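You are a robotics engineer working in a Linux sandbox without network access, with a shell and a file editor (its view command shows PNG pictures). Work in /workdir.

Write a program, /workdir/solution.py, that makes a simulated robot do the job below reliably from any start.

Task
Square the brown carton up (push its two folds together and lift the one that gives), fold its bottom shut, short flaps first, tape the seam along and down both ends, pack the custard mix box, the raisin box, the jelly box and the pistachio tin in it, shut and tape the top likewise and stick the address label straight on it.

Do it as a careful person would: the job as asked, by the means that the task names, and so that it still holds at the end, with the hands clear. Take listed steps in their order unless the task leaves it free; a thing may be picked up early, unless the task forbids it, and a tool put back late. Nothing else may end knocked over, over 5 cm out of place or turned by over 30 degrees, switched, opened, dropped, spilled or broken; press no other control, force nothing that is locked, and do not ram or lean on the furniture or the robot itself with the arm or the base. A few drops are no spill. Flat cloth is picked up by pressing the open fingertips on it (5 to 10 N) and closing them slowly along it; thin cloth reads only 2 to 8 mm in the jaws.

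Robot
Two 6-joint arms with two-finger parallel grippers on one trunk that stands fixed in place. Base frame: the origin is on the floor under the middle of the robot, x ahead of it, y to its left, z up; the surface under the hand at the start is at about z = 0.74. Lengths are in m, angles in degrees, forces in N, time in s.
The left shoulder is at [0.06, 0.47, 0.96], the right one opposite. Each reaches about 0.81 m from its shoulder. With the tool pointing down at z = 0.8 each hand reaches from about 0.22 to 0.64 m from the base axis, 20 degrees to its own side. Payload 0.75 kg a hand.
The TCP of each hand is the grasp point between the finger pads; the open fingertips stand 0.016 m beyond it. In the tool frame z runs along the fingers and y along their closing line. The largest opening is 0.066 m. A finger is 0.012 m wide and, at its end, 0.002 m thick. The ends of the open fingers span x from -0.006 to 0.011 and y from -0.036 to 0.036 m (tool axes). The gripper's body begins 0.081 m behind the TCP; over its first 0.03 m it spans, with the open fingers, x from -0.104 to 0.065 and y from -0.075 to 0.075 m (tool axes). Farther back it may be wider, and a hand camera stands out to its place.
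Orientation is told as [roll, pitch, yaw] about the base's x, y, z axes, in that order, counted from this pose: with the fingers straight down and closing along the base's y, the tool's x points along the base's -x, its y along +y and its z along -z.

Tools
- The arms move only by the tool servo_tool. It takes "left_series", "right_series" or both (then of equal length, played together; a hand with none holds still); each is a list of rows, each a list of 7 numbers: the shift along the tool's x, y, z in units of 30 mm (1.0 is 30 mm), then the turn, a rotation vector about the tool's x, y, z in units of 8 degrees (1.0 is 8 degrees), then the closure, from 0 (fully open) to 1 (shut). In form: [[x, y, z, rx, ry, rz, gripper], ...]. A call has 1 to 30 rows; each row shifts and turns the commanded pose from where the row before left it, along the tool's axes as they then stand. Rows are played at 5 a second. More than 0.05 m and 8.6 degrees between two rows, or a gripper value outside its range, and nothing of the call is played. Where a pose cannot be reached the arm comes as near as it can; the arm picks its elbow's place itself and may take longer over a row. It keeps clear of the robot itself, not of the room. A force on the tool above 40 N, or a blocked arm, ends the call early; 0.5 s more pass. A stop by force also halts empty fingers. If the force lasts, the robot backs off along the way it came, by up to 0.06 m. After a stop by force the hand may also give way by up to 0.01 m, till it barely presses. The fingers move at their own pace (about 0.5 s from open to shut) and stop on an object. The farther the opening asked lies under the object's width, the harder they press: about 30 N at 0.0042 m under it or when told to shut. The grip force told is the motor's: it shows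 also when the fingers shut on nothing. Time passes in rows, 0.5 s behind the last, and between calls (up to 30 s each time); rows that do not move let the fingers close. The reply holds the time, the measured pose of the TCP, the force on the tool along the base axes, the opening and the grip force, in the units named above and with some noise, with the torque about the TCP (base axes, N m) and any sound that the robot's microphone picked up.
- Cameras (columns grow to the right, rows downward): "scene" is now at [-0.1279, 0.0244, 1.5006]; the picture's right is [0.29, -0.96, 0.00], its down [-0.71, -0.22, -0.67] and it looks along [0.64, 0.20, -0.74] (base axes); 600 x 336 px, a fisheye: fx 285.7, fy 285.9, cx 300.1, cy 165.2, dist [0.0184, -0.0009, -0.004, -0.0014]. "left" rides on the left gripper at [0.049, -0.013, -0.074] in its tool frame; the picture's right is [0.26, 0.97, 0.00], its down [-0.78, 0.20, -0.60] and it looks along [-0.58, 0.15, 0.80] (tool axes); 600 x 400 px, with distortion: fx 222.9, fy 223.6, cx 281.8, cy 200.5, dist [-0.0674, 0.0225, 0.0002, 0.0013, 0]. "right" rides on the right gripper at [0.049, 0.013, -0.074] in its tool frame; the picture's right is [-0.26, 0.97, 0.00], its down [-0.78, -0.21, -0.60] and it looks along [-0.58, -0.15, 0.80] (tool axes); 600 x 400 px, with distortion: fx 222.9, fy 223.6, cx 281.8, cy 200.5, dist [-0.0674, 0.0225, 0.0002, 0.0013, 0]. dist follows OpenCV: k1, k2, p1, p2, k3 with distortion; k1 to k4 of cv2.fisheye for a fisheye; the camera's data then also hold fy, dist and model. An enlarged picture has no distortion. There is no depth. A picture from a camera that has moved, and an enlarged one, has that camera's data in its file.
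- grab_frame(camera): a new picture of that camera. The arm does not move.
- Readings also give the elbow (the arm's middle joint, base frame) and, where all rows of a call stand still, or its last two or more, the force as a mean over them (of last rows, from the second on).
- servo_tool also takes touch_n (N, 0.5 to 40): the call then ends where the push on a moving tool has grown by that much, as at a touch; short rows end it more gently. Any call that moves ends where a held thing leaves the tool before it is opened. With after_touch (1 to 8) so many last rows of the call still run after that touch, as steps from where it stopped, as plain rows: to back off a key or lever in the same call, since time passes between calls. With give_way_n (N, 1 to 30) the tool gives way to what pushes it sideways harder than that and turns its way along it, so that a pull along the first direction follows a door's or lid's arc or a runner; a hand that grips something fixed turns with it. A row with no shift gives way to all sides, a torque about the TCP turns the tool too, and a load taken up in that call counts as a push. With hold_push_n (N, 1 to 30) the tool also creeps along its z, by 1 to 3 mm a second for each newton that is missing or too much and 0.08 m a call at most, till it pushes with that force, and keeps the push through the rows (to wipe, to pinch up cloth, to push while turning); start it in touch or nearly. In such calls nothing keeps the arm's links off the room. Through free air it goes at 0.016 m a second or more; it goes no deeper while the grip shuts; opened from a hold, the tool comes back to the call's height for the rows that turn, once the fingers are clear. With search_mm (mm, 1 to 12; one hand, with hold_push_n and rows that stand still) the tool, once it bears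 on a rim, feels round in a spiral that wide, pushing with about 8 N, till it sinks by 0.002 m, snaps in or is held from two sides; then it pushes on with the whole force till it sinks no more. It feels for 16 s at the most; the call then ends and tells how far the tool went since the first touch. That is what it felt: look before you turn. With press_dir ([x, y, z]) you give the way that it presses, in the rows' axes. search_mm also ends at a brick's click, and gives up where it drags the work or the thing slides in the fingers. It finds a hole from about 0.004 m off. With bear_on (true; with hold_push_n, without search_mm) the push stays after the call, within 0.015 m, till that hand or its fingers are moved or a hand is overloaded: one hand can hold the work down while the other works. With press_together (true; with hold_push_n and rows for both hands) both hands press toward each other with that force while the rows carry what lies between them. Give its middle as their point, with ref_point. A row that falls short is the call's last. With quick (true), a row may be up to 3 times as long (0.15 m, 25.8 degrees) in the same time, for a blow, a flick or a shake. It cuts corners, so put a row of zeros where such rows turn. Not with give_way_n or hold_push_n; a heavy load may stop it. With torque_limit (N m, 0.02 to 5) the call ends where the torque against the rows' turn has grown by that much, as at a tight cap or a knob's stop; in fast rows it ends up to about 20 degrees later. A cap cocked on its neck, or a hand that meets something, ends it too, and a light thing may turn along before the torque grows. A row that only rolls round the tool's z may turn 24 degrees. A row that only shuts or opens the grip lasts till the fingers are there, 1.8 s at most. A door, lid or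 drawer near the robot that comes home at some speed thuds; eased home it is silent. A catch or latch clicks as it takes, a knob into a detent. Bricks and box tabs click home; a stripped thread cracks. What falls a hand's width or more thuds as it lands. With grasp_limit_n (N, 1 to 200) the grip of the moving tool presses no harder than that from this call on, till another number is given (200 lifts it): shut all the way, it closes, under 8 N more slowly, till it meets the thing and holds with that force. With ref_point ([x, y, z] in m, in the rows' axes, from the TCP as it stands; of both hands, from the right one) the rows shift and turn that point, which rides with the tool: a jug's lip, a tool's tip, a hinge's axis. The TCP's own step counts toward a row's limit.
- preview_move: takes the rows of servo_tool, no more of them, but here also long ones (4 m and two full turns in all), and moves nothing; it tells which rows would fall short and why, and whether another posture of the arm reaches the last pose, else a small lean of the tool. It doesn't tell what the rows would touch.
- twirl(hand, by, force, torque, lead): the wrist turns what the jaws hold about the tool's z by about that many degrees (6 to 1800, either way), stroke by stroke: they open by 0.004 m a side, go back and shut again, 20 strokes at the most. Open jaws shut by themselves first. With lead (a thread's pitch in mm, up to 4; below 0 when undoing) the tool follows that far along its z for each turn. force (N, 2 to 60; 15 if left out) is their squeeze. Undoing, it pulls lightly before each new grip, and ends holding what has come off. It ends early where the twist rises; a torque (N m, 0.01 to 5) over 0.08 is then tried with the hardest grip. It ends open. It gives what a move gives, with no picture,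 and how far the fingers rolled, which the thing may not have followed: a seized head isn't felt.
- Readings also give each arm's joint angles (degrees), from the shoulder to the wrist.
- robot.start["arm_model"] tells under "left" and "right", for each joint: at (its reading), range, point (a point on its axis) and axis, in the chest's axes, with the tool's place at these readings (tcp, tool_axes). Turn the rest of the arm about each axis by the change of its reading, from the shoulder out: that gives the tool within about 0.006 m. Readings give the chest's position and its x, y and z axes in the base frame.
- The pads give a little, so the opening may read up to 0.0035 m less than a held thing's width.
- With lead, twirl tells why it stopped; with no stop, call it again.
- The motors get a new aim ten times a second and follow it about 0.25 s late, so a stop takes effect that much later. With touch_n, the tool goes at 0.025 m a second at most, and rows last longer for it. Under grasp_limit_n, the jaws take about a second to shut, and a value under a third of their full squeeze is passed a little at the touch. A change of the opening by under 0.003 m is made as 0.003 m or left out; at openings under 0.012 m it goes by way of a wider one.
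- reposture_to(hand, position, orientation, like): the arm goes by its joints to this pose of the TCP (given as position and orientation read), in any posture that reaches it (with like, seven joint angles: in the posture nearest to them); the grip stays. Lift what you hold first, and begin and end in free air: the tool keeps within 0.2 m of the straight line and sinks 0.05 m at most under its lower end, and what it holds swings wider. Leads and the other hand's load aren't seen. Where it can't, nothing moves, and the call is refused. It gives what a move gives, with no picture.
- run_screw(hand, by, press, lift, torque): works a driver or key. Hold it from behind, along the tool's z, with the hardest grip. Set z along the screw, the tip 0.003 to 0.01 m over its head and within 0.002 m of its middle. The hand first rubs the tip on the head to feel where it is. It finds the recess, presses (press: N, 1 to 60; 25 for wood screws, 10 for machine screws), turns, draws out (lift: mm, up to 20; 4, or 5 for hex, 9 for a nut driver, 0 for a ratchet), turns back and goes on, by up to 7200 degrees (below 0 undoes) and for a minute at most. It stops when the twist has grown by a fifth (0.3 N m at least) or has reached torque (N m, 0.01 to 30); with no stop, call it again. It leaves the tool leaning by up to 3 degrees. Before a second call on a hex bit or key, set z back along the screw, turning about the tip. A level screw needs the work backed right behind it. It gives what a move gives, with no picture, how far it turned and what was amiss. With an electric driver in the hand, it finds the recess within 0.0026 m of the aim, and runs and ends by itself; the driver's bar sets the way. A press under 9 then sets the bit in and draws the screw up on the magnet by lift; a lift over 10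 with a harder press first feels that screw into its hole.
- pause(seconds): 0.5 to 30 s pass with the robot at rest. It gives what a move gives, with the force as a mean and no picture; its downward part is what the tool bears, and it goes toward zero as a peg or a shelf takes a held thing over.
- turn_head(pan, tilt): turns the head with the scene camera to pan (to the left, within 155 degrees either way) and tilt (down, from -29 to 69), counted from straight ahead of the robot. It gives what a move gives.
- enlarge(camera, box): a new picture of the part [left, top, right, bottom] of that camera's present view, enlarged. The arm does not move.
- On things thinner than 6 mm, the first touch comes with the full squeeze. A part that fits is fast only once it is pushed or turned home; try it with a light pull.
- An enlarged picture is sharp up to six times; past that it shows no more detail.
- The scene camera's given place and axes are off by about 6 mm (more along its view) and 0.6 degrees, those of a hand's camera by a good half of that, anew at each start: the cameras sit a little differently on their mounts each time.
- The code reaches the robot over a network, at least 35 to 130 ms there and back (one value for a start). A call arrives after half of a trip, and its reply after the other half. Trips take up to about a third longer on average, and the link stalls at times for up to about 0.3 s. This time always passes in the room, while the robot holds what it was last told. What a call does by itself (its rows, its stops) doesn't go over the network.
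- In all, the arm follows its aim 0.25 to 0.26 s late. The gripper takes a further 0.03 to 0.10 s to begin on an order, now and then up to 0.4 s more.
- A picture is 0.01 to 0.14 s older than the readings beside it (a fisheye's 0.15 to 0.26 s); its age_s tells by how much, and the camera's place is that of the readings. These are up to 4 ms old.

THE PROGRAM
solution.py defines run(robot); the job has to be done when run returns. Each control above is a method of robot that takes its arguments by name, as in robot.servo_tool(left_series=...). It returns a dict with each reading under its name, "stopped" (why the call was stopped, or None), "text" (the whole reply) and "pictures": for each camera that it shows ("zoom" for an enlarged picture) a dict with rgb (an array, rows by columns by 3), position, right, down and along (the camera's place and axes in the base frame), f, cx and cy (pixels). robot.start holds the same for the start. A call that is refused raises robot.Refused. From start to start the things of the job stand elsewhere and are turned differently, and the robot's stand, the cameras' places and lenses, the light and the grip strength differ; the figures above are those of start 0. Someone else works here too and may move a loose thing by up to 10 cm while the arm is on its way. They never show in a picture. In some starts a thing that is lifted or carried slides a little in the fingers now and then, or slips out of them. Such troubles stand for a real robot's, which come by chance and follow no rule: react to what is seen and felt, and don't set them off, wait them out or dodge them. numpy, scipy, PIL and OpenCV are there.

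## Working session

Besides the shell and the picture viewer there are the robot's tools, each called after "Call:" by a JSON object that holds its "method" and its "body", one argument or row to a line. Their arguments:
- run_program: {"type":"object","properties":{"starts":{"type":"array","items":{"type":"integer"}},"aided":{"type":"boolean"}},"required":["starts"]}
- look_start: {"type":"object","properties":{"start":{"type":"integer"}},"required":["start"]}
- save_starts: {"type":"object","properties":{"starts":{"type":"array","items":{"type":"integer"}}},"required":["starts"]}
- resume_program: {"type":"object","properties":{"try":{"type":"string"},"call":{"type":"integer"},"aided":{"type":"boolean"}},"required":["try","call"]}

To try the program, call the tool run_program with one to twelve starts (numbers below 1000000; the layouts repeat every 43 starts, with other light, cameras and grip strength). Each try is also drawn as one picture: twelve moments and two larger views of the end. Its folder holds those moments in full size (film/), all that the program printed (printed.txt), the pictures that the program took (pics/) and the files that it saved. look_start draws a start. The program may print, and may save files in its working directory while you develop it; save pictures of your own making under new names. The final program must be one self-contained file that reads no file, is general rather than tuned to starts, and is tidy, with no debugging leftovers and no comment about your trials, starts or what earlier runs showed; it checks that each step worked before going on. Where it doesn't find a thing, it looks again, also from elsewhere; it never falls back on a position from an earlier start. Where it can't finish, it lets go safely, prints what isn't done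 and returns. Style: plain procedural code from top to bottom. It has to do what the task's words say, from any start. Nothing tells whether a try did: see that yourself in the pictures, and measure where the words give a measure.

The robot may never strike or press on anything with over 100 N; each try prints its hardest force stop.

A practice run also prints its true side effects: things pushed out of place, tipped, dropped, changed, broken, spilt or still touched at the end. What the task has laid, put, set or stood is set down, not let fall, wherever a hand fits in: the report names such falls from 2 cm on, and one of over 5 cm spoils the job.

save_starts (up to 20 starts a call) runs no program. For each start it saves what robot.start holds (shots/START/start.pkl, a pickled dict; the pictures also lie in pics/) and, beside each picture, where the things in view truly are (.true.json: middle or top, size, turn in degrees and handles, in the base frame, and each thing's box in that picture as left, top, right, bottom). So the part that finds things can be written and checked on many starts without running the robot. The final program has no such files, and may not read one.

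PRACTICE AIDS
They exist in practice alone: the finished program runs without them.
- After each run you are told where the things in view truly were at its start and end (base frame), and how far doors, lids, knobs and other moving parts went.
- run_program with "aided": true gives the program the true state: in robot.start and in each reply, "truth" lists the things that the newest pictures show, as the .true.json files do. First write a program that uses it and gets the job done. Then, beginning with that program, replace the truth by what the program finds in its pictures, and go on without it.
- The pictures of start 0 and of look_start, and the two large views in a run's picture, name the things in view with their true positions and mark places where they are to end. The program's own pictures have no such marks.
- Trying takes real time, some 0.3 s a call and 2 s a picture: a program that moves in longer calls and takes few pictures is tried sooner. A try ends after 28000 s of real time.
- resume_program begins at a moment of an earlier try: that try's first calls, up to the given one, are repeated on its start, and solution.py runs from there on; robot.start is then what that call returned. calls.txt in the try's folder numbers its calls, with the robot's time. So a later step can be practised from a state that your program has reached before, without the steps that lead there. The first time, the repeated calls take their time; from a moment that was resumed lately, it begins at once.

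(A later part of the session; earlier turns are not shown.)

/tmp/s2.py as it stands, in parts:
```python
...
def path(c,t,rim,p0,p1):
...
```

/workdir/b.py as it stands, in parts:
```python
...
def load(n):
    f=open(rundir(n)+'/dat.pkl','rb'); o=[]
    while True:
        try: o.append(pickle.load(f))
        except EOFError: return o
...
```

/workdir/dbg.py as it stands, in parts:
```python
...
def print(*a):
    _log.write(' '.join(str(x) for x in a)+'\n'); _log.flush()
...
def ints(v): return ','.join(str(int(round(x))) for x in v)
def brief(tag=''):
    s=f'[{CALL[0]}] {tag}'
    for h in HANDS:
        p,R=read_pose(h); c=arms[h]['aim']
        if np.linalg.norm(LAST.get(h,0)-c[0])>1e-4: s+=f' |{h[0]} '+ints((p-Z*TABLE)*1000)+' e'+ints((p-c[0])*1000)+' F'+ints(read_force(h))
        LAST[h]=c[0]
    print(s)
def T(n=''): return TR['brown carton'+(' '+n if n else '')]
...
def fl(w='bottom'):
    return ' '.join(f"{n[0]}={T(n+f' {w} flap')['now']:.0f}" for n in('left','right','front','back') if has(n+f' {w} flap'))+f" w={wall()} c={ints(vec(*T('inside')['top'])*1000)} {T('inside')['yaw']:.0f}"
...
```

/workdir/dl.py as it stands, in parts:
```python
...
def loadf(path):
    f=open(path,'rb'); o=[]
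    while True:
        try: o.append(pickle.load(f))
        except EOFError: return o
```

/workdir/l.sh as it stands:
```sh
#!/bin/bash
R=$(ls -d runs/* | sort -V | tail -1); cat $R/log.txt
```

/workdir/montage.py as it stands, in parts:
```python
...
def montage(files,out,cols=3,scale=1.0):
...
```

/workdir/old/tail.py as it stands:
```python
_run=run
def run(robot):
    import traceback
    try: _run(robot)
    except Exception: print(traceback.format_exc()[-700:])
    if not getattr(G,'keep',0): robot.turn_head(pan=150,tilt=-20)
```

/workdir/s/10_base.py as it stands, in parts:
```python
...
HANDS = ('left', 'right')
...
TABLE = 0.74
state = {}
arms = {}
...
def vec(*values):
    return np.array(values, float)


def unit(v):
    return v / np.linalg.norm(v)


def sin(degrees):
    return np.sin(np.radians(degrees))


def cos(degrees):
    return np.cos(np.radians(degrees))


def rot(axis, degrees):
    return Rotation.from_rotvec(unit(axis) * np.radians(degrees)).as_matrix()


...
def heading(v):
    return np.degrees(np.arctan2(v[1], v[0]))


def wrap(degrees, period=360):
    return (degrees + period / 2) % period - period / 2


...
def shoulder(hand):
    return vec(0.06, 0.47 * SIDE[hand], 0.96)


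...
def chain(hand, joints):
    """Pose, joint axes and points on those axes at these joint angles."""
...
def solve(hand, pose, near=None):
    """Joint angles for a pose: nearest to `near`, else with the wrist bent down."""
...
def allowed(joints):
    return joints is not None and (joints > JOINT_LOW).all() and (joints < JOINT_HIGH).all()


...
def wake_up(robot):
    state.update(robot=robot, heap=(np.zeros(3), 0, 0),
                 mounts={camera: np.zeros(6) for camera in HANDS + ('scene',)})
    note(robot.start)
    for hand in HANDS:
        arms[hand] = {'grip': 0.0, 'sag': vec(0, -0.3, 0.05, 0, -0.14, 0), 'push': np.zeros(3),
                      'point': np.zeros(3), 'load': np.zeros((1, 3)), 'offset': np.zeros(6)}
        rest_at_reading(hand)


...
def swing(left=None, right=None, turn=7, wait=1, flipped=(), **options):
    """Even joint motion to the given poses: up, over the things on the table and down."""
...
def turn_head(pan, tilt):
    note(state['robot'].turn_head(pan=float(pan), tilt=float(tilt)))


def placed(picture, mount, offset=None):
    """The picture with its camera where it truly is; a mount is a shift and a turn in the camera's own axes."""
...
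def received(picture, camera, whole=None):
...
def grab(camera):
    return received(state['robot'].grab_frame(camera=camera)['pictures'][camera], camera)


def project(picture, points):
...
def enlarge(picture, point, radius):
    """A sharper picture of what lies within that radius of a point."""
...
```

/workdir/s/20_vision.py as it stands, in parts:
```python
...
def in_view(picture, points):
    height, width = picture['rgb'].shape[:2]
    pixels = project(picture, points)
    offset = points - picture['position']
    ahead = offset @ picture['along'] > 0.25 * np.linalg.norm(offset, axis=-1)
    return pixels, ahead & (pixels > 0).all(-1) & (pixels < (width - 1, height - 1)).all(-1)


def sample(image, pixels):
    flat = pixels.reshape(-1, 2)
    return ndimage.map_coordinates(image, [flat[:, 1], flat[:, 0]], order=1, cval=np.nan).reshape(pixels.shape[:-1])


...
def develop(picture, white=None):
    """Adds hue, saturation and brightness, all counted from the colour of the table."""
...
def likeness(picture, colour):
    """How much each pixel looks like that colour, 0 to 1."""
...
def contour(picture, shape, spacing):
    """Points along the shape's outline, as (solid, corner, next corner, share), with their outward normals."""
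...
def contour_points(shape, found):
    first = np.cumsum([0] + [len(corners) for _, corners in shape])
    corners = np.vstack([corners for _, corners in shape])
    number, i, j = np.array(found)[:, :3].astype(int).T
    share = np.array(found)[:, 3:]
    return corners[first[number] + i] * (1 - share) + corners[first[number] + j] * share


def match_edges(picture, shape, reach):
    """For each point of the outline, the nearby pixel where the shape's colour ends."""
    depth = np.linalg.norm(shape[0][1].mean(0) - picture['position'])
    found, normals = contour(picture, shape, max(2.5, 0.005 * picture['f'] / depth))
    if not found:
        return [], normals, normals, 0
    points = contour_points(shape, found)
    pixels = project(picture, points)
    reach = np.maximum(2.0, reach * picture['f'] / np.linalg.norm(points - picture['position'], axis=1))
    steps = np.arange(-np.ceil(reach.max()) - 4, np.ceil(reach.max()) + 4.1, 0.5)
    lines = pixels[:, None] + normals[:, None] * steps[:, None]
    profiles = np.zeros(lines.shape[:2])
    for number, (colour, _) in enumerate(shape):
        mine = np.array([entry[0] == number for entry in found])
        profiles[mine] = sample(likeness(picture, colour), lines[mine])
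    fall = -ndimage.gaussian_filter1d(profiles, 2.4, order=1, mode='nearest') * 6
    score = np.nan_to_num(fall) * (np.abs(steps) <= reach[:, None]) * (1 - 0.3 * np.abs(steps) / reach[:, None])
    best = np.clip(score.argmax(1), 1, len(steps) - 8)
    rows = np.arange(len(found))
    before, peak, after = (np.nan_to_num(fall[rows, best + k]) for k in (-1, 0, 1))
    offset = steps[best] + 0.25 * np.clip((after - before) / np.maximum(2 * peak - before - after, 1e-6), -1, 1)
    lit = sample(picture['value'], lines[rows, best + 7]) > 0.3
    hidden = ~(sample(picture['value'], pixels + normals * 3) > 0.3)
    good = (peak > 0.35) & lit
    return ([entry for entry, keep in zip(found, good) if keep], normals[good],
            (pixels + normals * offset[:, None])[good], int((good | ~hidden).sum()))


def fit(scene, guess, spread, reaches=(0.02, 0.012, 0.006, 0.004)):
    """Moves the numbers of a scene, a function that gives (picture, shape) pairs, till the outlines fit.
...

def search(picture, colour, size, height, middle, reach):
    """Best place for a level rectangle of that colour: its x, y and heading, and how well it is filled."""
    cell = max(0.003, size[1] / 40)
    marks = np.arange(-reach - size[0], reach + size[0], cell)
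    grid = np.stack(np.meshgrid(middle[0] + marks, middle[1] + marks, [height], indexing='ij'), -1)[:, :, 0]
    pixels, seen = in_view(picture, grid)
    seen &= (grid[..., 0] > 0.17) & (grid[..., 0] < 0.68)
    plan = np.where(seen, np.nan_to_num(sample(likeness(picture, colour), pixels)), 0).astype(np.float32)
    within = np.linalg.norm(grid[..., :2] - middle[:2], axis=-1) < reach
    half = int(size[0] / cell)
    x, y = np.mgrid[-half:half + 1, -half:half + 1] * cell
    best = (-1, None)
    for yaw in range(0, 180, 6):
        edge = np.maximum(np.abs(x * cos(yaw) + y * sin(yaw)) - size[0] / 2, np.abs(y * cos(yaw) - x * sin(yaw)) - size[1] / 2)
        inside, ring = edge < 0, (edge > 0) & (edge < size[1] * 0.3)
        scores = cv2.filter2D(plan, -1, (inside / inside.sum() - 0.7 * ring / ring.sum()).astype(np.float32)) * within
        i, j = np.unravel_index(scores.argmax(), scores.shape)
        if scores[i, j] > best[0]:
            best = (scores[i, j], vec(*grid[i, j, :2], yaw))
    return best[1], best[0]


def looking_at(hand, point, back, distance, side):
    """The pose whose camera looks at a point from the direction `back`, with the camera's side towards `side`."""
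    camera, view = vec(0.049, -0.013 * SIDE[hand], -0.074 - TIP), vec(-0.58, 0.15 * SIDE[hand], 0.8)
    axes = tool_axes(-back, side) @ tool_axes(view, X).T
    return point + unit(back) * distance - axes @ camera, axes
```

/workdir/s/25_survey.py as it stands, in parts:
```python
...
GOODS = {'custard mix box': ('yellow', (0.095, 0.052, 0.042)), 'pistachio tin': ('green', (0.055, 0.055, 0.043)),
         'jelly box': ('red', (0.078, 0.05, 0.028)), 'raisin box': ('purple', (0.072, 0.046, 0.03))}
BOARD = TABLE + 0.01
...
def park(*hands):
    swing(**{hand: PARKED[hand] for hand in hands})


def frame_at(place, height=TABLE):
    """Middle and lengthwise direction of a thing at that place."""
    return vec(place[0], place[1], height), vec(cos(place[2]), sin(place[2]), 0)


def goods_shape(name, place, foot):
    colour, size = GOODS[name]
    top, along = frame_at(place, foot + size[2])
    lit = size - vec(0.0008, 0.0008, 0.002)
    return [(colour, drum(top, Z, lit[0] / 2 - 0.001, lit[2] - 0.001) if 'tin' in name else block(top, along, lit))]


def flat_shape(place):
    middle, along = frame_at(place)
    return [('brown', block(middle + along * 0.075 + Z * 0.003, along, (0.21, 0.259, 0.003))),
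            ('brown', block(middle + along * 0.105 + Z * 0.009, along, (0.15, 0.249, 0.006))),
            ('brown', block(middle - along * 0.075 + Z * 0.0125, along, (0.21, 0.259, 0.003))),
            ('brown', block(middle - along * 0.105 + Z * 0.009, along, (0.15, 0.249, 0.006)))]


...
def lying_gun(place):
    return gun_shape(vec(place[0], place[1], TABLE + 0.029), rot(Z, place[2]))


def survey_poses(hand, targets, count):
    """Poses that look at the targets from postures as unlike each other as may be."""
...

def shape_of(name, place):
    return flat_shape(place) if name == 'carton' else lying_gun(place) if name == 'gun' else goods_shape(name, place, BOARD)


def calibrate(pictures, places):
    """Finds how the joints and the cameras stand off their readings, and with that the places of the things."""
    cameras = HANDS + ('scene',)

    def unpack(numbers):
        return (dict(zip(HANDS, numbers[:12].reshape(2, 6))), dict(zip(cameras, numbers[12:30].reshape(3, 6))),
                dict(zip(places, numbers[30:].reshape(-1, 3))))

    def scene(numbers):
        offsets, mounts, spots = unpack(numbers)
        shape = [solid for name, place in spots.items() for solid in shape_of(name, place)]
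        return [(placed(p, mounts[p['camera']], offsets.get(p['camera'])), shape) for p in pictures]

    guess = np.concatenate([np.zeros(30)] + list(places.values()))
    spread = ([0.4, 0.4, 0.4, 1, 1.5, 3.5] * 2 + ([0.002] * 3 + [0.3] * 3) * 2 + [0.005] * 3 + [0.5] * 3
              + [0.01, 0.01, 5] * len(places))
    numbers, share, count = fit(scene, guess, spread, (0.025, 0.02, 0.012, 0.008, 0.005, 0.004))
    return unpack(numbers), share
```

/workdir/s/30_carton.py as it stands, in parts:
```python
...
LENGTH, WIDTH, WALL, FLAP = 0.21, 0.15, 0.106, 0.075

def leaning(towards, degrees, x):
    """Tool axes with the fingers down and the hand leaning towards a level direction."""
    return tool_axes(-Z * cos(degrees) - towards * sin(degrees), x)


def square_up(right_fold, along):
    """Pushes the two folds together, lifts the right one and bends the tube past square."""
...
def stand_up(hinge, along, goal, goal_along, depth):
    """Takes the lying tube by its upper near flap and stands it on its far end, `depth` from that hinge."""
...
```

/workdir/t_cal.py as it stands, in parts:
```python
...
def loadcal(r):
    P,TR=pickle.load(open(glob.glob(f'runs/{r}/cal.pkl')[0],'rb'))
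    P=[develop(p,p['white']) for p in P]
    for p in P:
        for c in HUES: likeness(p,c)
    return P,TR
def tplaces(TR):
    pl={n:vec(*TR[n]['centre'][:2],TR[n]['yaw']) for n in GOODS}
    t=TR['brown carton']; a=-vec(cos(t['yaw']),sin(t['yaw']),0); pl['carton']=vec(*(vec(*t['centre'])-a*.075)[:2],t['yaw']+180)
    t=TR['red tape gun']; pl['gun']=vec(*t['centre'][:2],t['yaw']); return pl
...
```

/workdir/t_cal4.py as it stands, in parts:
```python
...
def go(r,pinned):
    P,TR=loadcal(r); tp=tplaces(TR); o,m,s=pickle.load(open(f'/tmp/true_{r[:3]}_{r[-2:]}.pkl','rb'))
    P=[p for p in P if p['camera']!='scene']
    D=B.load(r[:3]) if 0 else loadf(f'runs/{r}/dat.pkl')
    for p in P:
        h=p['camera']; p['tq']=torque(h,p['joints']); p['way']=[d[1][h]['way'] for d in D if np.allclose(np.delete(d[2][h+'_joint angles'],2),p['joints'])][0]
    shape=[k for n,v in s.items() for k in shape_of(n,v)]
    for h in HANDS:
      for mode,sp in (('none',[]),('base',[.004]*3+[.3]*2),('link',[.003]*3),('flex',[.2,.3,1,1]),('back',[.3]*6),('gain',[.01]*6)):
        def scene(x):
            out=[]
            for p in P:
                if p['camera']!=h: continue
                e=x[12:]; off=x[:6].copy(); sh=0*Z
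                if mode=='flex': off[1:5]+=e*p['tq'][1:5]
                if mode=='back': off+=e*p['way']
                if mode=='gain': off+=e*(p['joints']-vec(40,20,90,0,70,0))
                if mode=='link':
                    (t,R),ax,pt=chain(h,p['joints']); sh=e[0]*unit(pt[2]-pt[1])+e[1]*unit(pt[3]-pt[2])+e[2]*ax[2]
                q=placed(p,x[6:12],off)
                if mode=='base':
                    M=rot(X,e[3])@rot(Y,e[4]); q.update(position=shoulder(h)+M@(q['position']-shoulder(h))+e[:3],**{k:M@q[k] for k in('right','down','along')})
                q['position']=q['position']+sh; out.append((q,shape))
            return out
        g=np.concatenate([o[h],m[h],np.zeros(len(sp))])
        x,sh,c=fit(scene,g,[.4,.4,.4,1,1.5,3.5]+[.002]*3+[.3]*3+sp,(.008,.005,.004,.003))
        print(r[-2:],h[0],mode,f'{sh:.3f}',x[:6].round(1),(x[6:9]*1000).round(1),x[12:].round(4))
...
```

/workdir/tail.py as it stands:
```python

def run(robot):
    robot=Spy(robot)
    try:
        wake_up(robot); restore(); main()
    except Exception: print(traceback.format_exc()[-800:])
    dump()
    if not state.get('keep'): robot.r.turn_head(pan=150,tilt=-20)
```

```bash
cd /workdir && python3 - <<'EOF'
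s=open('s/20_vision.py').read()
a=s.index('def search('); b=s.index('def looking_at(')
s=s[:a]+'''def search(picture, shape_at, middle, reach, headings):
    """The places within reach where the shape's colours fill its outline best, one for each heading, best first."""
    eye, found = picture['position'], []
    corners = np.vstack([corners for _, corners in shape_at(vec(*middle[:2], headings[0]))])
    level, size = corners[:, 2].mean(), np.linalg.norm(corners[:, :2] - middle[:2], axis=1).max() * 1.7
    cell = max(size / 45, reach / 120)
    half, span = int(size / cell), int(reach / cell)
    marks = np.arange(-half - span, half + span + 1) * cell
    grid = np.stack(np.meshgrid(middle[0] + marks, middle[1] + marks, [level], indexing='ij'), -1)[:, :, 0]
    pixels, seen = in_view(picture, grid)
    within = (np.linalg.norm(grid[..., :2] - middle[:2], axis=-1) < reach) & (np.abs(grid[..., 0] - 0.42) < 0.23)
    plans = {}
    for angle in headings:
        masks, scores = {}, 0
        for colour, corners in shape_at(vec(*middle[:2], angle)):
            cast = eye[:2] + (corners - eye)[:, :2] * (level - eye[2]) / (corners[:, 2:] - eye[2])
            cells = np.round((cast - middle[:2])[:, ::-1] / cell + half).astype(np.int32)
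            cv2.fillConvexPoly(masks.setdefault(colour, np.zeros((2 * half + 1,) * 2, np.float32)), cv2.convexHull(cells), 1)
        for colour, mask in masks.items():
            if colour not in plans:
                plans[colour] = (np.nan_to_num(sample(likeness(picture, colour), pixels)) * seen).astype(np.float32)
            ring = cv2.dilate(mask, np.ones((9, 9))) - np.max(list(masks.values()), 0)
            ring = np.maximum(ring, 0)
            scores = scores + cv2.filter2D(plans[colour], -1, mask / mask.sum() - 0.7 * ring / ring.sum()) / len(masks)
        best = np.unravel_index(np.where(within, scores, -1).argmax(), scores.shape)
        found.append((scores[best], vec(*grid[best][:2], angle)))
    return sorted(found, key=lambda entry: -entry[0])


def spot(picture, shape_at, middle, reach, headings):
    """Where the shape roughly is in this picture, or None."""
    for _ in range(2):
        score, middle = search(picture, shape_at, middle, reach, headings)[0]
        reach = min(reach, 0.05)
    return middle if score > 0.15 else None


'''+s[b:]
open('s/20_vision.py','w').write(s)
EOF
cat > t_s.py <<'EOF'
from t_cal import *
import time
for n in range(20):
    p=develop(pic(f'shots/{n}/pics/000_scene.png')); TR={t['name']:t for t in json.load(open(f'shots/{n}/pics/000_scene.true.json'))['things']}
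    s=f'{n:2}'; t0=time.time()
    for name in list(GOODS)+['carton','gun']:
        mid,reach,H={'carton':(vec(.4,-.1),.3,range(0,180,6)),'gun':(vec(.45,-.48),.25,range(0,360,10))}.get(name,(vec(.38,.22),.33,range(0,180,10)))
        r=spot(p,lambda x:shape_of(name,x),mid,reach,H)
        k={'carton':'brown carton','gun':'red tape gun'}.get(name,name)
        if k not in TR: s+=' | --'+('' if r is None else str(r.round(2))); continue
        t=TR[k]; tp=vec(*t['centre'][:2],t['yaw'])
        if name=='carton': tp[:2]+=vec(cos(tp[2]),sin(tp[2]))*.075
        s+=' | None' if r is None else f" | {(r[0]-tp[0])*1000:4.0f} {(r[1]-tp[1])*1000:4.0f} {wrap(r[2]-tp[2],360 if name=='gun' else 180):4.0f}"
    print(s,round(time.time()-t0,1))
EOF
python3 t_s.py
```

```text
 0 |    5    6   -5 |    7    8   88 |    7    7    1 |    9    7   -5 | --[ 0.34 -0.2  84.  ] | --[ 0.49 -0.55  0.  ] 2.1
 1 |    8    8   -3 |    8    8  -90 |    9    8    3 |   10    8   -3 |   10   11   -2 | --[ 0.52 -0.5  10.  ] 2.1
 2 |    7    1    7 |    5    2  -80 |    4    5    3 |    6    5   -3 | --[ 0.43 -0.38 84.  ] | --[ 0.52 -0.75 20.  ] 2.2
 3 |    9    1   -3 |    8    3  -90 |    9    2    3 |   10    1   -3 |   10   -9    2 | --[ 0.46 -0.6  20.  ] 2.2
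 4 |    2    1    2 |    4    4  -85 |    5    4   -2 |    6    2    2 |    6   -0    0 | --[ 0.51 -0.53 30.  ] 2.2
 5 |   -6    1    3 |   -8   -1  -74 |  -11    2   -1 |   -8    3    3 |   -8   12    2 | --[ 0.47 -0.56  0.  ] 1.8
 6 |  -14  -14    7 |  -12  -12   70 |   -9  -12    3 |   -7  -14   -3 |  -12   -7    1 | --[ 0.45 -0.53  0.  ] 1.7
 7 |   -0   -3   -5 |   -3   -1  -72 |   -4   -0    1 |    1    1   -5 |    4   -2   -4 | --[ 0.45 -0.56  0.  ] 1.8
 8 |    4   11   -3 |    6   10  -60 |    4    8    3 |    3    9   -3 |    6   12   -2 | --[ 0.58 -0.48  0.  ] 1.9
 9 |    9    4    1 |    9    6  -86 |   11    7   -3 |   13    4    1 |    8   -3    1 | --[  0.46  -0.59 350.  ] 1.8
10 |   -2   -5   -3 |   -3   -6  -90 |   -3   -6    3 |    0   -6   -3 |    0  -11    1 | --[ 0.47 -0.5  10.  ] 1.8
11 |   12    1   -3 |   13    4  -90 |   14    3    3 |   13    1   -3 | --[ 0.44 -0.21 78.  ] | --[ 0.48 -0.56 30.  ] 1.8
12 |    4   15    5 |    3   17  -82 |    5   17    1 |    6   15   -5 |    9   10    0 | --[  0.45  -0.52 350.  ] 1.9
13 |   -5    2   -4 |   -3    1   89 |   -4    0    2 |   -1    2   -4 | --[  0.41  -0.1  102.  ] | --[  0.51  -0.47 350.  ] 1.9
14 |    3   -2   -1 |    4   -3   -8 |    5   -3    5 |    4   -3   -1 | --[ 0.43 -0.01  6.  ] | --[ 0.41 -0.48 30.  ] 1.7
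15 |   -4   -1    4 |   -7   -3  -83 |   -7   -2    0 |   -6   -2    4 |   -7    3    0 | --[ 0.4  -0.63  0.  ] 1.8
16 |   13   -3    4 |   13   -4  -83 |    9   -4    0 |   11   -3    4 |   14  -14   -2 | --[ 0.48 -0.54 10.  ] 1.8
17 |   -2   14   -2 |    1   15  -89 |    0   15    4 |   -2   15   -2 |   -0   10   -1 | --[ 0.5  -0.39  0.  ] 1.7
18 |    1   -2   -2 |   -1   -3  -89 |   -1   -3    4 |    3   -1   -2 | --[ 0.32 -0.13 78.  ] | --[ 0.37 -0.5  10.  ] 1.7
19 |   -4   -3   -3 |   -6   -6  -90 |   -9   -5    3 |   -6   -3   -3 |   -5   -8    0 | --[ 0.46 -0.44 10.  ] 1.7
```

```bash
cd /workdir && python3 - <<'EOF'
s=open('s/20_vision.py').read()
b=s.index('def looking_at(')
s=s[:b]+'''def close_up(picture, shape):
    corners = np.vstack([corners for _, corners in shape])
    middle = (corners.min(0) + corners.max(0)) / 2
    return enlarge(picture, middle, np.linalg.norm(corners - middle, axis=1).max() + 0.03)


def measure(pictures, shape_at, guess, spread, reaches=(0.014, 0.008, 0.005, 0.003)):
    return fit(lambda numbers: [(picture, shape_at(numbers)) for picture in pictures], guess, spread, reaches)


def sight(camera, shape_at, guess, spread, reach, headings):
    """The numbers of a shape, which begin with its place, from one new picture; None if it isn't seen well."""
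    picture = grab(camera)
    place = spot(picture, lambda place: shape_at(np.append(place, guess[3:])), guess, reach, headings)
    if place is None:
        return None
    guess = np.append(place, guess[3:])
    if camera == 'scene':
        picture = close_up(picture, shape_at(guess))
    numbers, share, count = measure([picture], shape_at, guess, spread)
    seen(picture, shape_at, numbers, share, count)
    return numbers if share > 0.4 and count > 15 else None


def find(what, shape_at, guess, spread=(0.01, 0.01, 5), reach=0.13, headings=None):
    """Looks with the head; if that fails, again with the arms aside, and then with a hand's camera."""
    headings = guess[2] + np.arange(-42, 43, 6) if headings is None else headings
    numbers = sight('scene', shape_at, guess, spread, reach, headings)
    if numbers is None:
        park(*[hand for hand in HANDS if not arms[hand]['busy']])
        numbers = sight('scene', shape_at, guess, spread, reach + 0.08, headings)
    for hand in HANDS[::1 if guess[1] > 0 else -1]:
        if numbers is None and not arms[hand]['busy']:
            point = vec(guess[0], guess[1], TABLE + 0.05)
            view = looking_at(hand, point, unit(shoulder(hand) - point + Z * 0.9), 0.4, point - shoulder(hand))
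            if allowed(solve(hand, view)):
                swing(**{hand: view}, wait=3)
                numbers = sight(hand, shape_at, guess, spread, reach, headings)
                park(hand)
    if numbers is None:
        raise RuntimeError(f'the {what} is not to be seen')
    return numbers


'''+s[b:]
open('s/20_vision.py','w').write(s)

s=open('s/10_base.py').read()
s=s.replace("'offset': np.zeros(6)}","'offset': np.zeros(6), 'busy': False}")
open('s/10_base.py','w').write(s)

s=open('s/25_survey.py').read()
a=s.index('def shape_of(')
s=s[:a]+'''def shape_of(name, place):
    if name in GOODS:
        return goods_shape(name, place, BOARD)
    return flat_shape(place) if name == 'carton' else lying_gun(place)


def find_thing(name, near=None):
    """Place of a thing as it lies at the start, sought near its last place or over its part of the table."""
    region, reach, headings = {'carton': ((0.4, -0.15, 90), 0.3, range(0, 180, 6)),
                               'tape gun': ((0.45, -0.52, 0), 0.3, range(0, 360, 10))
                               }.get(name, ((0.38, 0.2, 0), 0.33, range(0, 180, 10)))
    guess, reach = (vec(*region), reach) if near is None else (near, 0.13)
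    return find(name, lambda place: shape_of(name, place), guess, reach=reach, headings=headings)


def calibrate(pictures, places):
    """Finds how the joints and the cameras stand off their readings, and with that the places of the things."""
    def unpack(numbers):
        return (dict(zip(HANDS, numbers[:12].reshape(2, 6))), dict(zip(HANDS + ('scene',), numbers[12:30].reshape(3, 6))),
                dict(zip(places, numbers[30:].reshape(-1, 3))))

    def scene(numbers):
        offsets, mounts, spots = unpack(numbers)
        shape = [solid for name, place in spots.items() for solid in shape_of(name, place)]
        return [(placed(p, mounts[p['camera']], offsets.get(p['camera'])), shape) for p in pictures]

    guess = np.concatenate([np.zeros(30)] + list(places.values()))
    spread = ([0.4, 0.4, 0.4, 1, 1.5, 3.5] * 2 + ([0.002] * 3 + [0.3] * 3) * 2 + [0.005] * 3 + [0.5] * 3
              + [0.01, 0.01, 5] * len(places))
    numbers, share, _ = fit(scene, guess, spread, (0.025, 0.02, 0.012, 0.008, 0.005, 0.004))
    return unpack(numbers), share


def survey():
    """Finds the things, and looks at them with both hands to learn where the hands truly are."""
    park(*HANDS)
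    turn_head(-4, 52)
    places = {name: find_thing(name) for name in (*GOODS, 'carton', 'tape gun')}
    for _ in range(3):
        goods = vec(*np.mean([places[name][:2] for name in GOODS], 0), BOARD + 0.02)
        carton, gun = frame_at(places['carton'])[0], frame_at(places['tape gun'], TABLE + 0.03)[0]
        pictures = []
        for hand, targets in (('left', [goods, (goods + carton) / 2]), ('right', [carton, gun, (goods + carton) / 2])):
            for pose in survey_poses(hand, targets, 7):
                swing(**{hand: pose}, wait=3)
                pictures.append(grab(hand))
            park(hand)
        whole = grab('scene')
        pictures += [enlarge(whole, goods, 0.19), enlarge(whole, carton, 0.24), enlarge(whole, gun, 0.19)]
        moved = [name for name in places if not lies_at(pictures[-3:], shape_of(name, places[name]))]
        places.update({name: find_thing(name, places[name]) for name in moved})
        if moved:
            continue
        (offsets, mounts, spots), share = calibrate(pictures, places)
        print('CAL', share, offsets, mounts)
        if share > 0.55:
            state.update(mounts=mounts, places=spots)
            for hand in HANDS:
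                arms[hand].update(offset=offsets[hand], joints=arms[hand]['joints'] + offsets[hand])
                arms[hand]['aim'] = chain(hand, arms[hand]['joints'])[0]
            return
    raise RuntimeError('the pictures of the hands and the head do not agree')


def lies_at(pictures, shape):
    """Whether the pictures show the shape where it is thought to be."""
    shift, share, count = measure(pictures, lambda shift: [(colour, corners + vec(*shift, 0)) for colour, corners in shape],
                                  (0, 0), (0.005, 0.005), (0.006, 0.004))
    print('  lies', np.round(shift * 1000, 1), round(share, 2), count)
    return share > 0.35 and count > 10 and np.linalg.norm(shift) < 0.004
'''
open('s/25_survey.py','w').write(s)

s=open('s/30_carton.py').read()
s=s.replace('''def leaning(''','''def carton_shape(numbers, rim, lying=False):
    """The numbers are the place, the shear and the inward angles of the left, right, far and near upper flap.

    A lying carton has its rim towards the robot, and its place is under the middle of that rim.
    """
    middle, along = frame_at(numbers)
    ahead = np.cross(along, Z)
    foot, across, up = (middle + ahead * rim + Z * 0.078, Z, -ahead) if lying else (middle, ahead, Z)
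    across = across * cos(numbers[3]) + along * sin(numbers[3])
    shape = [np.array([foot + along * u + across * v + up * w
                       for u in (-0.108, 0.108) for v in (-0.0775, 0.0775) for w in (0.002, rim)])]
    for angle, out, half, side, span, length in zip(
            numbers[4:], (along, -along, across, -across), (0.107, 0.107, 0.077, 0.077),
            (across, across, along, along), (0.073, 0.073, 0.104, 0.104), (0.072, 0.072, 0.077, 0.077)):
        shape.append(np.array([foot + up * rim + out * half + side * span * s + (up * cos(angle) - out * sin(angle)) * r
                               for s in (-1, 1) for r in (0, length)]))
    return [('brown', corners) for corners in shape]


def find_carton(place, rim, flaps=(0, 0, 0, 0), lying=False, shear=3):
    """The carton near a place; `flaps` is empty when it is shut."""
    numbers = find('carton', lambda numbers: carton_shape(numbers, rim, lying), vec(*place[:3], 0, *flaps),
                   [0.01, 0.01, 5, shear] + [10] * len(flaps))
    centre, along = frame_at(numbers)
    state['heap'] = (centre, 0.2, 0.16) if lying else (centre, 0.17, rim + FLAP * bool(len(flaps)))
    return {'centre': centre, 'along': along, 'rim': rim, 'place': numbers[:3], 'shear': numbers[3],
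            'flaps': numbers[4:], 'shape': carton_shape(numbers, rim, lying)}


def leaning(''',1)
open('s/30_carton.py','w').write(s)

s=open('dbg.py').read()
s+='''
NSEEN=[0]
def seen(p,shape_at,numbers,share,count):
    shape=shape_at(numbers); im=p['rgb'].copy(); f,n=contour(p,shape,4)
    if f:
        for u,v in project(p,contour_points(shape,f)): cv2.circle(im,(int(round(u)),int(round(v))),1,(0,255,255),-1)
    NSEEN[0]+=1; cv2.imwrite(f'seen_{NSEEN[0]:02}.jpg',im[...,::-1]); numbers=np.array(numbers)
    print(f'[{CALL[0]}] seen {NSEEN[0]} {p["camera"]}',ints(numbers[:2]*1000),np.round(numbers[2:],1),f'{share:.2f}',count)
'''
open('dbg.py','w').write(s)
EOF
cat > x/a.py <<'EOF'
def main():
    survey(); print(state['places']); brief('surveyed')
    middle,along=frame_at(state['places']['carton'])
    square_up(middle-along*.18,along); park(*HANDS); brief('squared')
    box=find_carton(vec(*(middle-along*.045-np.cross(along,Z)*.053)[:2],heading(along)),.181,lying=True,shear=10); print(fl(),T('back bottom flap')['pivot'])
    stand_up(box['centre']+box['along']*.075*sin(box['shear']),box['along'],vec(.372,-.203,TABLE),rot(Z,126)@X,.181); park(*HANDS); brief('stood')
    box=find_carton((.372,-.203,126),.181); print(fl()); state['box']=box
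EOF
cat > sm.sh <<'EOF'
#!/bin/bash
# sm.sh "1 2 3" cols scale [run]: montage of the program's overlays
R=${4:-$(ls -d runs/* | sort -V | tail -1)}
rm -f v/m.png
python3 montage.py v/m.png ${2:-3} ${3:-0.7} $(for n in $1; do ls $R/seen_$(printf %02d $n).jpg; done)
EOF
chmod +x sm.sh; ./b.py a
```

```text
(no output)
```

Call:
{"method": "run_program", "body": {
  "starts": [19],
  "aided": true
}}

```text
start 19: the program ran to its end; ended at 404 s after 164 calls; force stops 0; side effects: none; picture: runs/066_start19/film.png
truly, at the start (base frame, m): brown carton middle [0.397, -0.025, 0.742], turned -90.0 degrees; custard mix box middle [0.288, 0.195, 0.771], turned -87.0 degrees; brown carton inside top [0.35, -0.025, 0.818], turned -90.0 degrees; raisin box middle [0.398, 0.19, 0.765], turned -87.0 degrees; jelly box middle [0.398, 0.31, 0.764], turned -3.0 degrees; pistachio tin middle [0.288, 0.32, 0.771], turned -90.0 degrees; address label middle [0.572, 0.2, 0.815], turned -90.0 degrees; brown carton left bottom flap middle [0.31, 0.005, 0.748], turned to 0.0 degrees (shut 90.0, open 0.0); brown carton front bottom flap middle [0.306, -0.025, 0.742], turned to 0.0 degrees (shut 90.0, open 0.0); brown carton left wall middle [0.397, 0.005, 0.748], turned to 2.0 degrees (shut 90.0, open 0.0); brown carton back bottom flap middle [0.306, -0.175, 0.751], turned to 0.0 degrees (shut 90.0, open 0.0); brown carton back wall middle [0.397, -0.175, 0.751], turned to 178.0 degrees (shut 90.0, open 0.0); brown carton left top flap middle [0.485, 0.005, 0.748], turned to 0.0 degrees (shut 90.0, open 0.0); brown carton front top flap middle [0.489, -0.025, 0.742], turned to 0.0 degrees (shut 90.0, open 0.0); brown carton back top flap middle [0.489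, -0.175, 0.751], turned to 0.0 degrees (shut 90.0, open 0.0); goods board middle [0.348, 0.25, 0.745], turned -90.0 degrees
truly, at the end (base frame, m): brown carton middle [0.397, -0.025, 0.742], turned -90.0 degrees; custard mix box middle [0.288, 0.195, 0.771], turned -87.0 degrees; brown carton inside top [0.35, -0.025, 0.818], turned -90.0 degrees; raisin box middle [0.398, 0.19, 0.765], turned -87.0 degrees; jelly box middle [0.398, 0.31, 0.764], turned -3.0 degrees; pistachio tin middle [0.288, 0.32, 0.771], turned -90.0 degrees; address label middle [0.572, 0.2, 0.815], turned -90.0 degrees; goods board middle [0.348, 0.25, 0.745], turned -90.0 degrees; red tape gun middle [0.468, -0.44, 0.769], turned 10.0 degrees
truly, parts that move: brown carton left bottom flap turns from 90 (shut) to 0 (open) degrees: 0 at the start, 0 to 0 on the way, 0 at the end; brown carton front bottom flap turns from 90 (shut) to 0 (open) degrees: 0 at the start, 0 to 0 on the way, 0 at the end; brown carton left wall turns from 90 (shut) to 0 (open) degrees: 2 at the start, 2 to 2 on the way, 2 at the end; brown carton back bottom flap turns from 90 (shut) to 0 (open) degrees: 0 at the start, 0 to 0 on the way, 0 at the end; brown carton back wall turns from 90 (shut) to 0 (open) degrees: 178 at the start, 178 to 178 on the way, 178 at the end; brown carton left top flap turns from 90 (shut) to 0 (open) degrees: 0 at the start, 0 to 0 on the way, 0 at the end; brown carton front top flap turns from 90 (shut) to 0 (open) degrees: 0 at the start, 0 to 0 on the way, 0 at the end; brown carton back top flap turns from 90 (shut) to 0 (open) degrees: 0 at the start, 0 to 0 on the way, 0 at the end
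```

```bash
cd /workdir && ./l.sh; ./sm.sh "7 8" 2 0.8
```

```text
[4] seen 1 scene 281,190 [92.8] 0.85 55
[6] seen 2 scene 281,314 [0.] 0.48 16
[8] seen 3 scene 389,303 [-3.3] 0.94 47
[10] seen 4 scene 389,185 [92.8] 0.88 37
[12] seen 5 scene 386,-101 [89.] 0.37 132
[15] seen 6 scene 386,-101 [89.] 0.38 135
[18] seen 7 right 409,-110 [91.5] 0.68 167
[22] seen 8 scene 454,-437 [10.1] 0.67 55
  lies [ 0.1 -0.1] 0.97 64
  lies [0.5 0.1] 0.79 27
  lies [ 0.2 -0. ] 1.0 54
  lies [0.8 0.1] 1.0 43
  lies [-0.1  2.9] 0.07 36
  lies [0.2 0. ] 0.68 63
[61] seen 9 scene 386,-102 [88.8] 0.38 136
[64] seen 10 scene 386,-102 [88.8] 0.38 134
[67] seen 11 right 411,-110 [91.1] 0.77 189
  lies [ 0.1 -0.1] 0.97 64
  lies [0.5 0.1] 0.79 27
  lies [ 0.2 -0. ] 1.0 54
  lies [0.7 0.1] 1.0 43
  lies [-1.   3.6] 0.06 31
  lies [ 0. -0.] 0.69 63
[108] seen 12 scene 386,-101 [89.] 0.38 135
[111] seen 13 scene 387,-101 [88.9] 0.38 138
[114] seen 14 right 411,-110 [91.1] 0.78 192
  lies [ 0.1 -0.1] 0.95 63
  lies [0.5 0.1] 0.82 28
  lies [ 0.3 -0. ] 1.0 54
  lies [0.8 0.1] 1.0 43
  lies [-0.5  3.5] 0.06 33
  lies [ 0. -0.] 0.69 63
[155] seen 15 scene 386,-102 [88.8] 0.38 135
[158] seen 16 scene 386,-102 [88.8] 0.38 135
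[161] seen 17 right 411,-110 [91.1] 0.79 195
Traceback (most recent call last):
  File "solution.py", line 1113, in run
    wake_up(robot); restore(); main()
                               ~~~~^^
  File "solution.py", line 1103, in main
    survey(); print(state['places']); brief('surveyed')
    ~~~~~~^^
  File "solution.py", line 751, in survey
    raise RuntimeError('the pictures of the hands and the head do not agree')
RuntimeError: the pictures of the hands and the head do not agree
```

```bash
cd /workdir && python3 - <<'EOF'
s=open('s/20_vision.py').read()
s=s.replace("""    reach = np.maximum(2.0, reach * picture['f'] / np.linalg.norm(points - picture['position'], axis=1))
""","""    scale = picture['f'] / np.linalg.norm(points - picture['position'], axis=1)
    reach = np.maximum(2.0, reach * scale)
""")
s=s.replace("""    return ([entry for entry, keep in zip(found, good) if keep], normals[good],
""","""    return ([entry for entry, keep in zip(found, good) if keep], (normals / np.hypot(0.8, 0.0011 * scale)[:, None])[good],
""")
s=s.replace("max(2.5, 0.005 * picture['f'] / depth)","max(2.5, 0.004 * picture['f'] / depth)")
s=s.replace("share > 0.4 and count > 15","share > 0.4 and count > 10")
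open('s/20_vision.py','w').write(s)
EOF
python3 t_cal.py 065_start16 065_start19 | grep -v point; ./b.py a
```

```text
065_start16 11.603460550308228 0.7906345436036647
left [-0.3  0.1 -0.3  0.5 -1.9 -6.2]
right [-0.3 -0.1 -0.3  0.  -1.2  1.3]
left [ 0.1 -2.2 -1.8 -0.  -0.1 -0. ]
right [0.1 4.4 2.  0.  0.2 0.1]
scene [-0.3 -6.4 11.3 -0.3 -0.6  0.6]
custard mix box [ 8.2  0.7 -0.2]
pistachio tin [8.7 0.5 0.7]
jelly box [7.4 0.5 0.2]
raisin box [ 7.6  1.2 -0.2]
carton [ 8.5 -1.6 -0.3]
gun [ 9.1 -2.1  0.4]
065_start19 10.964723348617554 0.8069957386363636
left [-0.2 -0.  -0.1 -0.  -0.1 -3. ]
right [-0.6  0.2 -0.1  1.3 -0.7  1.6]
left [-2.9 -3.7 -5.1 -0.   0.1  0.1]
right [ 0.4  0.6 -3.6 -0.2  0.2  0.2]
scene [-3.7 -3.  -6.4  0.4 -0.  -0.2]
custard mix box [2.2 1.1 0. ]
pistachio tin [2.1 1.1 0.7]
jelly box [ 2.5  1.3 -0.1]
raisin box [2.7 1.1 0. ]
carton [ 3.4 -0.4 -0.2]
gun [ 3.2 -0.5  0.1]
```

Call:
{"method": "run_program", "body": {
  "starts": [19],
  "aided": true
}}

```text
start 19: the program ran to its end; ended at 212 s after 90 calls; force stops 0; side effects: none; picture: runs/067_start19/film.png
truly, at the start (base frame, m): brown carton middle [0.397, -0.025, 0.742], turned -90.0 degrees; custard mix box middle [0.288, 0.195, 0.771], turned -87.0 degrees; brown carton inside top [0.35, -0.025, 0.818], turned -90.0 degrees; raisin box middle [0.398, 0.19, 0.765], turned -87.0 degrees; jelly box middle [0.398, 0.31, 0.764], turned -3.0 degrees; pistachio tin middle [0.288, 0.32, 0.771], turned -90.0 degrees; address label middle [0.572, 0.2, 0.815], turned -90.0 degrees; brown carton left bottom flap middle [0.31, 0.005, 0.748], turned to 0.0 degrees (shut 90.0, open 0.0); brown carton front bottom flap middle [0.306, -0.025, 0.742], turned to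 0.0 degrees (shut 90.0, open 0.0); brown carton left wall middle [0.397, 0.005, 0.748], turned to 2.0 degrees (shut 90.0, open 0.0); brown carton back bottom flap middle [0.306, -0.175, 0.751], turned to 0.0 degrees (shut 90.0, open 0.0); brown carton back wall middle [0.397, -0.175, 0.751], turned to 178.0 degrees (shut 90.0, open 0.0); brown carton left top flap middle [0.485, 0.005, 0.748], turned to 0.0 degrees (shut 90.0, open 0.0); brown carton front top flap middle [0.489, -0.025, 0.742], turned to 0.0 degrees (shut 90.0, open 0.0); brown carton back top flap middle [0.489, -0.175, 0.751], turned to 0.0 degrees (shut 90.0, open 0.0); goods board middle [0.348, 0.25, 0.745], turned -90.0 degrees
truly, at the end (base frame, m): brown carton middle [0.311, -0.25, 0.869], turned -54.0 degrees; custard mix box middle [0.288, 0.195, 0.771], turned -87.0 degrees; brown carton inside top [0.373, -0.204, 0.916], turned -54.0 degrees; raisin box middle [0.398, 0.19, 0.765], turned -87.0 degrees; jelly box middle [0.398, 0.31, 0.764], turned -3.0 degrees; pistachio tin middle [0.288, 0.32, 0.771], turned -90.0 degrees; address label middle [0.572, 0.2, 0.815], turned -90.0 degrees; goods board middle [0.348, 0.25, 0.745], turned -90.0 degrees; red tape gun middle [0.468, -0.44, 0.769], turned 10.0 degrees; brown carton right bottom flap middle [0.437, -0.291, 0.956], turned to -0.0 degrees (shut 90.0, open 0.0); brown carton front bottom flap middle [0.311, -0.25, 0.96], turned to 0.0 degrees (shut 90.0, open 0.0); brown carton right wall middle [0.437, -0.291, 0.869], turned to 89.2 degrees (shut 90.0, open 0.0); brown carton right top flap middle [0.437, -0.291, 0.782], turned to 0.0 degrees (shut 90.0, open 0.0)
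truly, parts that move: brown carton left bottom flap turns from 90 (shut) to 0 (open) degrees: 0 at the start, 0 to 0 on the way, 0 at the end; brown carton front bottom flap turns from 90 (shut) to 0 (open) degrees: 0 at the start, 0 to 0 on the way, 0 at the end; brown carton left wall turns from 90 (shut) to 0 (open) degrees: 2 at the start, 2 to 135 on the way, 89.2 at the end; brown carton back bottom flap turns from 90 (shut) to 0 (open) degrees: 0 at the start, -8 to 0 on the way, -1.5 at the end; brown carton back wall turns from 90 (shut) to 0 (open) degrees: 178 at the start, 45 to 178 on the way, 90.8 at the end; brown carton left top flap turns from 90 (shut) to 0 (open) degrees: 0 at the start, 0 to 0 on the way, -0 at the end; brown carton front top flap turns from 90 (shut) to 0 (open) degrees: 0 at the start, 0 to 0.4 on the way, 0.4 at the end; brown carton back top flap turns from 90 (shut) to 0 (open) degrees: 0 at the start, 0 to 0 on the way, 0 at the end
```

```bash
cd /workdir && ./l.sh; ./sm.sh "7 8" 2 0.8
```

```text
[4] seen 1 scene 281,190 [92.7] 0.99 81
[6] seen 2 scene 281,314 [0.] 0.77 30
[8] seen 3 scene 389,303 [-3.2] 1.00 65
[10] seen 4 scene 389,185 [92.6] 0.94 50
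[12] seen 5 scene 386,-102 [89.] 0.45 168
[14] seen 6 scene 455,-437 [10.1] 0.75 76
  lies [0.1 0. ] 1.0 83
  lies [0.5 0.1] 0.9 37
  lies [0.2 0. ] 1.0 69
  lies [0.5 0.2] 1.0 54
  lies [ 0.1 -0.1] 0.44 245
  lies [-0.  -0.1] 0.73 82
CAL 0.8076282478347768 {'left': array([-0.1082,  0.0668, -0.1345,  0.0221,  0.0115, -3.0437]), 'right': array([-0.5223, -0.0793,  0.1445,  1.407 , -0.7688,  1.5786])} {'left': array([-0.0022, -0.0037, -0.0051, -0.0357, -0.0687,  0.0355]), 'right': array([-0.0002,  0.0005, -0.0034, -0.2099,  0.2664,  0.2147]), 'scene': array([-0.0031, -0.0026, -0.0063,  0.437 , -0.0217, -0.1565])}
{'custard mix box': array([ 0.2897,  0.1955, 92.7835]), 'pistachio tin': array([0.2895, 0.3208, 0.    ]), 'jelly box': array([ 0.4   ,  0.3106, -2.937 ]), 'raisin box': array([ 0.4003,  0.1906, 92.9732]), 'carton': array([ 0.3998, -0.1007, 89.7791]), 'tape gun': array([ 0.4707, -0.4406, 10.0809])}
[51] surveyed |l 328,502,265 e-2,2,5 F0,0,0 |r 300,-643,261 e-3,-4,1 F0,0,-2
[76] squared |l 329,498,262 e-1,-2,2 F4,1,1 |r 299,-640,254 e-1,0,-6 F3,-3,1
[78] seen 7 scene 355,-149 [89.9  2.3 -2.4 -1.8 -6.9 -6.8] 0.82 183
l=-0 r=0 f=0 b=0 w=92.3 c=353,-151,818 -90 [0.347, -0.145, 0.895]
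[82] pinch 0.0026 |r 337,-143,160 e1,3,1 F-1,-2,3
[87] stood |r 302,-640,254 e2,0,-6 F4,-2,0
[89] seen 8 scene 377,-207 [126.4  -0.8  -3.5  -2.   -3.   -0.5] 0.89 224
l=0 r=-0 f=0 b=-2 w=89.2 c=373,-204,916 -54
```

```bash
cd /workdir && ./sm.sh "5 7 8" 3 0.9
```

```text
(no output)
```

View /workdir/v/m.png

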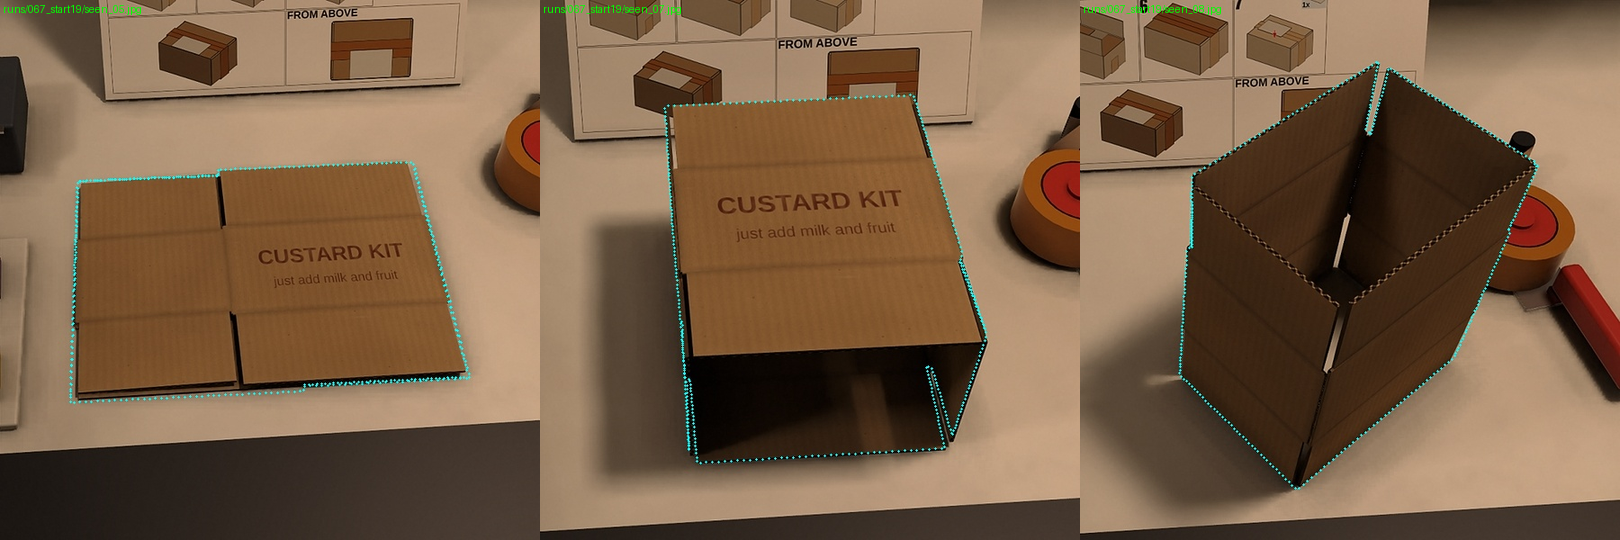

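```bash
cd /workdir && cat > rp.py <<'EOF'
from vz import *
def rdir(r): return r if '/' in str(r) else sorted(glob.glob(f'/workdir/runs/{r}*'))[0]
def pics(r): return sorted(os.path.basename(f)[:-4] for f in glob.glob(rdir(r)+'/pics/*.png'))
def setup(r,call=10**6):
    d=[x for x in loadf(rdir(r)+'/dat.pkl') if x[0]<=call][-1]; arms.update(d[1]); state.update(d[4]); state['reply']=d[2]; return d
def runpic(r,name,call=10**6):
    """name like 089_zoom; call picks the arms' state"""
    setup(r,call); L=pics(r); p=pic(f'{rdir(r)}/pics/{name}.png')
    if 'zoom' in name:
        w=[n for n in L[:L.index(name)] if 'zoom' not in n][-1]; cam=w.split('_')[1]
        return received(p,cam,received(pic(f'{rdir(r)}/pics/{w}.png'),cam))
    return received(p,name.split('_')[1])
EOF
cat > t_dim.py <<'EOF'
from t_cal import *
from rp import *
D=[]
for r in ('065_start16','065_start19'):
    P,TR=loadcal(r); o,m,s=pickle.load(open(f'/tmp/cal_{r[:3]}_{r[-2:]}.pkl','rb')); tp=tplaces(TR)
    sh=np.mean([s[n]-tp[n] for n in list(GOODS)+['gun']],0)*(1,1,0)
    D+=[(placed(p,m[p['camera']],o.get(p['camera'])),tp['carton']+sh) for p in P[1:]]
def flat(x,place):
    m,a=frame_at(place); h=np.cross(a,Z)
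    def plate(u0,u1,v,z0,z1): return ('brown',np.array([m+a*u+h*w+Z*z for u,z in((u0,z0),(u1,z1)) for w in(-v,v)]))
    return [plate(0,x[0],x[1],x[2],x[2]),plate(.03,x[3],x[4],x[5],x[6]),plate(x[7],.03,x[8],x[9],x[10])]
x,sh,c=fit(lambda x:[(p,flat(x,s)) for p,s in D],[.178,.1295,.003,.178,.1245,.012,.007,-.178,.1295,.012,.012],[.003]*11,(.006,.004,.003,.003)); print(x*1000,sh,c)
print([round(fit(lambda y:[(p,flat(x,s))],[0],[1],(.003,))[1],2) for p,s in D])
L=pics('067'); p=runpic('067',L[-1]); print(L[-1])
def sh(x):
    m,a=frame_at((.373+.002,-.204,126)); h=np.cross(a,Z); rim=.181
    S=[np.array([m+a*u+h*v+Z*w for u in(-x[0],x[0]) for v in(-x[1],x[1]) for w in(x[2],rim)])]
    for o,half,sd,span,l in zip((a,-a,h,-h),(x[3],x[3],x[4],x[4]),(h,h,a,a),(x[5],x[5],x[6],x[6]),(x[7],x[7],x[8],x[8])): S.append(np.array([m+Z*(rim+r)+o*half+sd*span*s for s in(-1,1) for r in(0,l)]))
    return [('brown',c) for c in S]
x,s,c=measure([p],sh,[.108,.0775,.002,.107,.077,.073,.104,.072,.077],[.003]*9); print(x*1000,s,c)
EOF
python3 t_dim.py
```

```text
[ 178.8185  129.9558    4.1035  178.8705  127.9081   10.1909    4.4519 -182.7924  129.8765   10.8499   12.2697] 0.7849503437738732 4110
[0.0, 0.73, 0.27, 0.84, 0.89, 0.87, 0.77, 0.84, 0.72, 0.77, 0.8, 0.88, 0.72, 0.47, 0.78, 0.57, 0.93, 0.0, 0.75, 0.45, 0.82, 0.75, 0.86, 0.74, 0.75, 0.54, 0.86, 0.8, 0.84, 0.75, 0.71, 0.61, 0.51, 0.78]
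111_zoom
[103.4349  77.826    1.96   107.5021  77.7861  70.9539 103.4333  76.7225  80.9087] 0.8421052631578947 208
```

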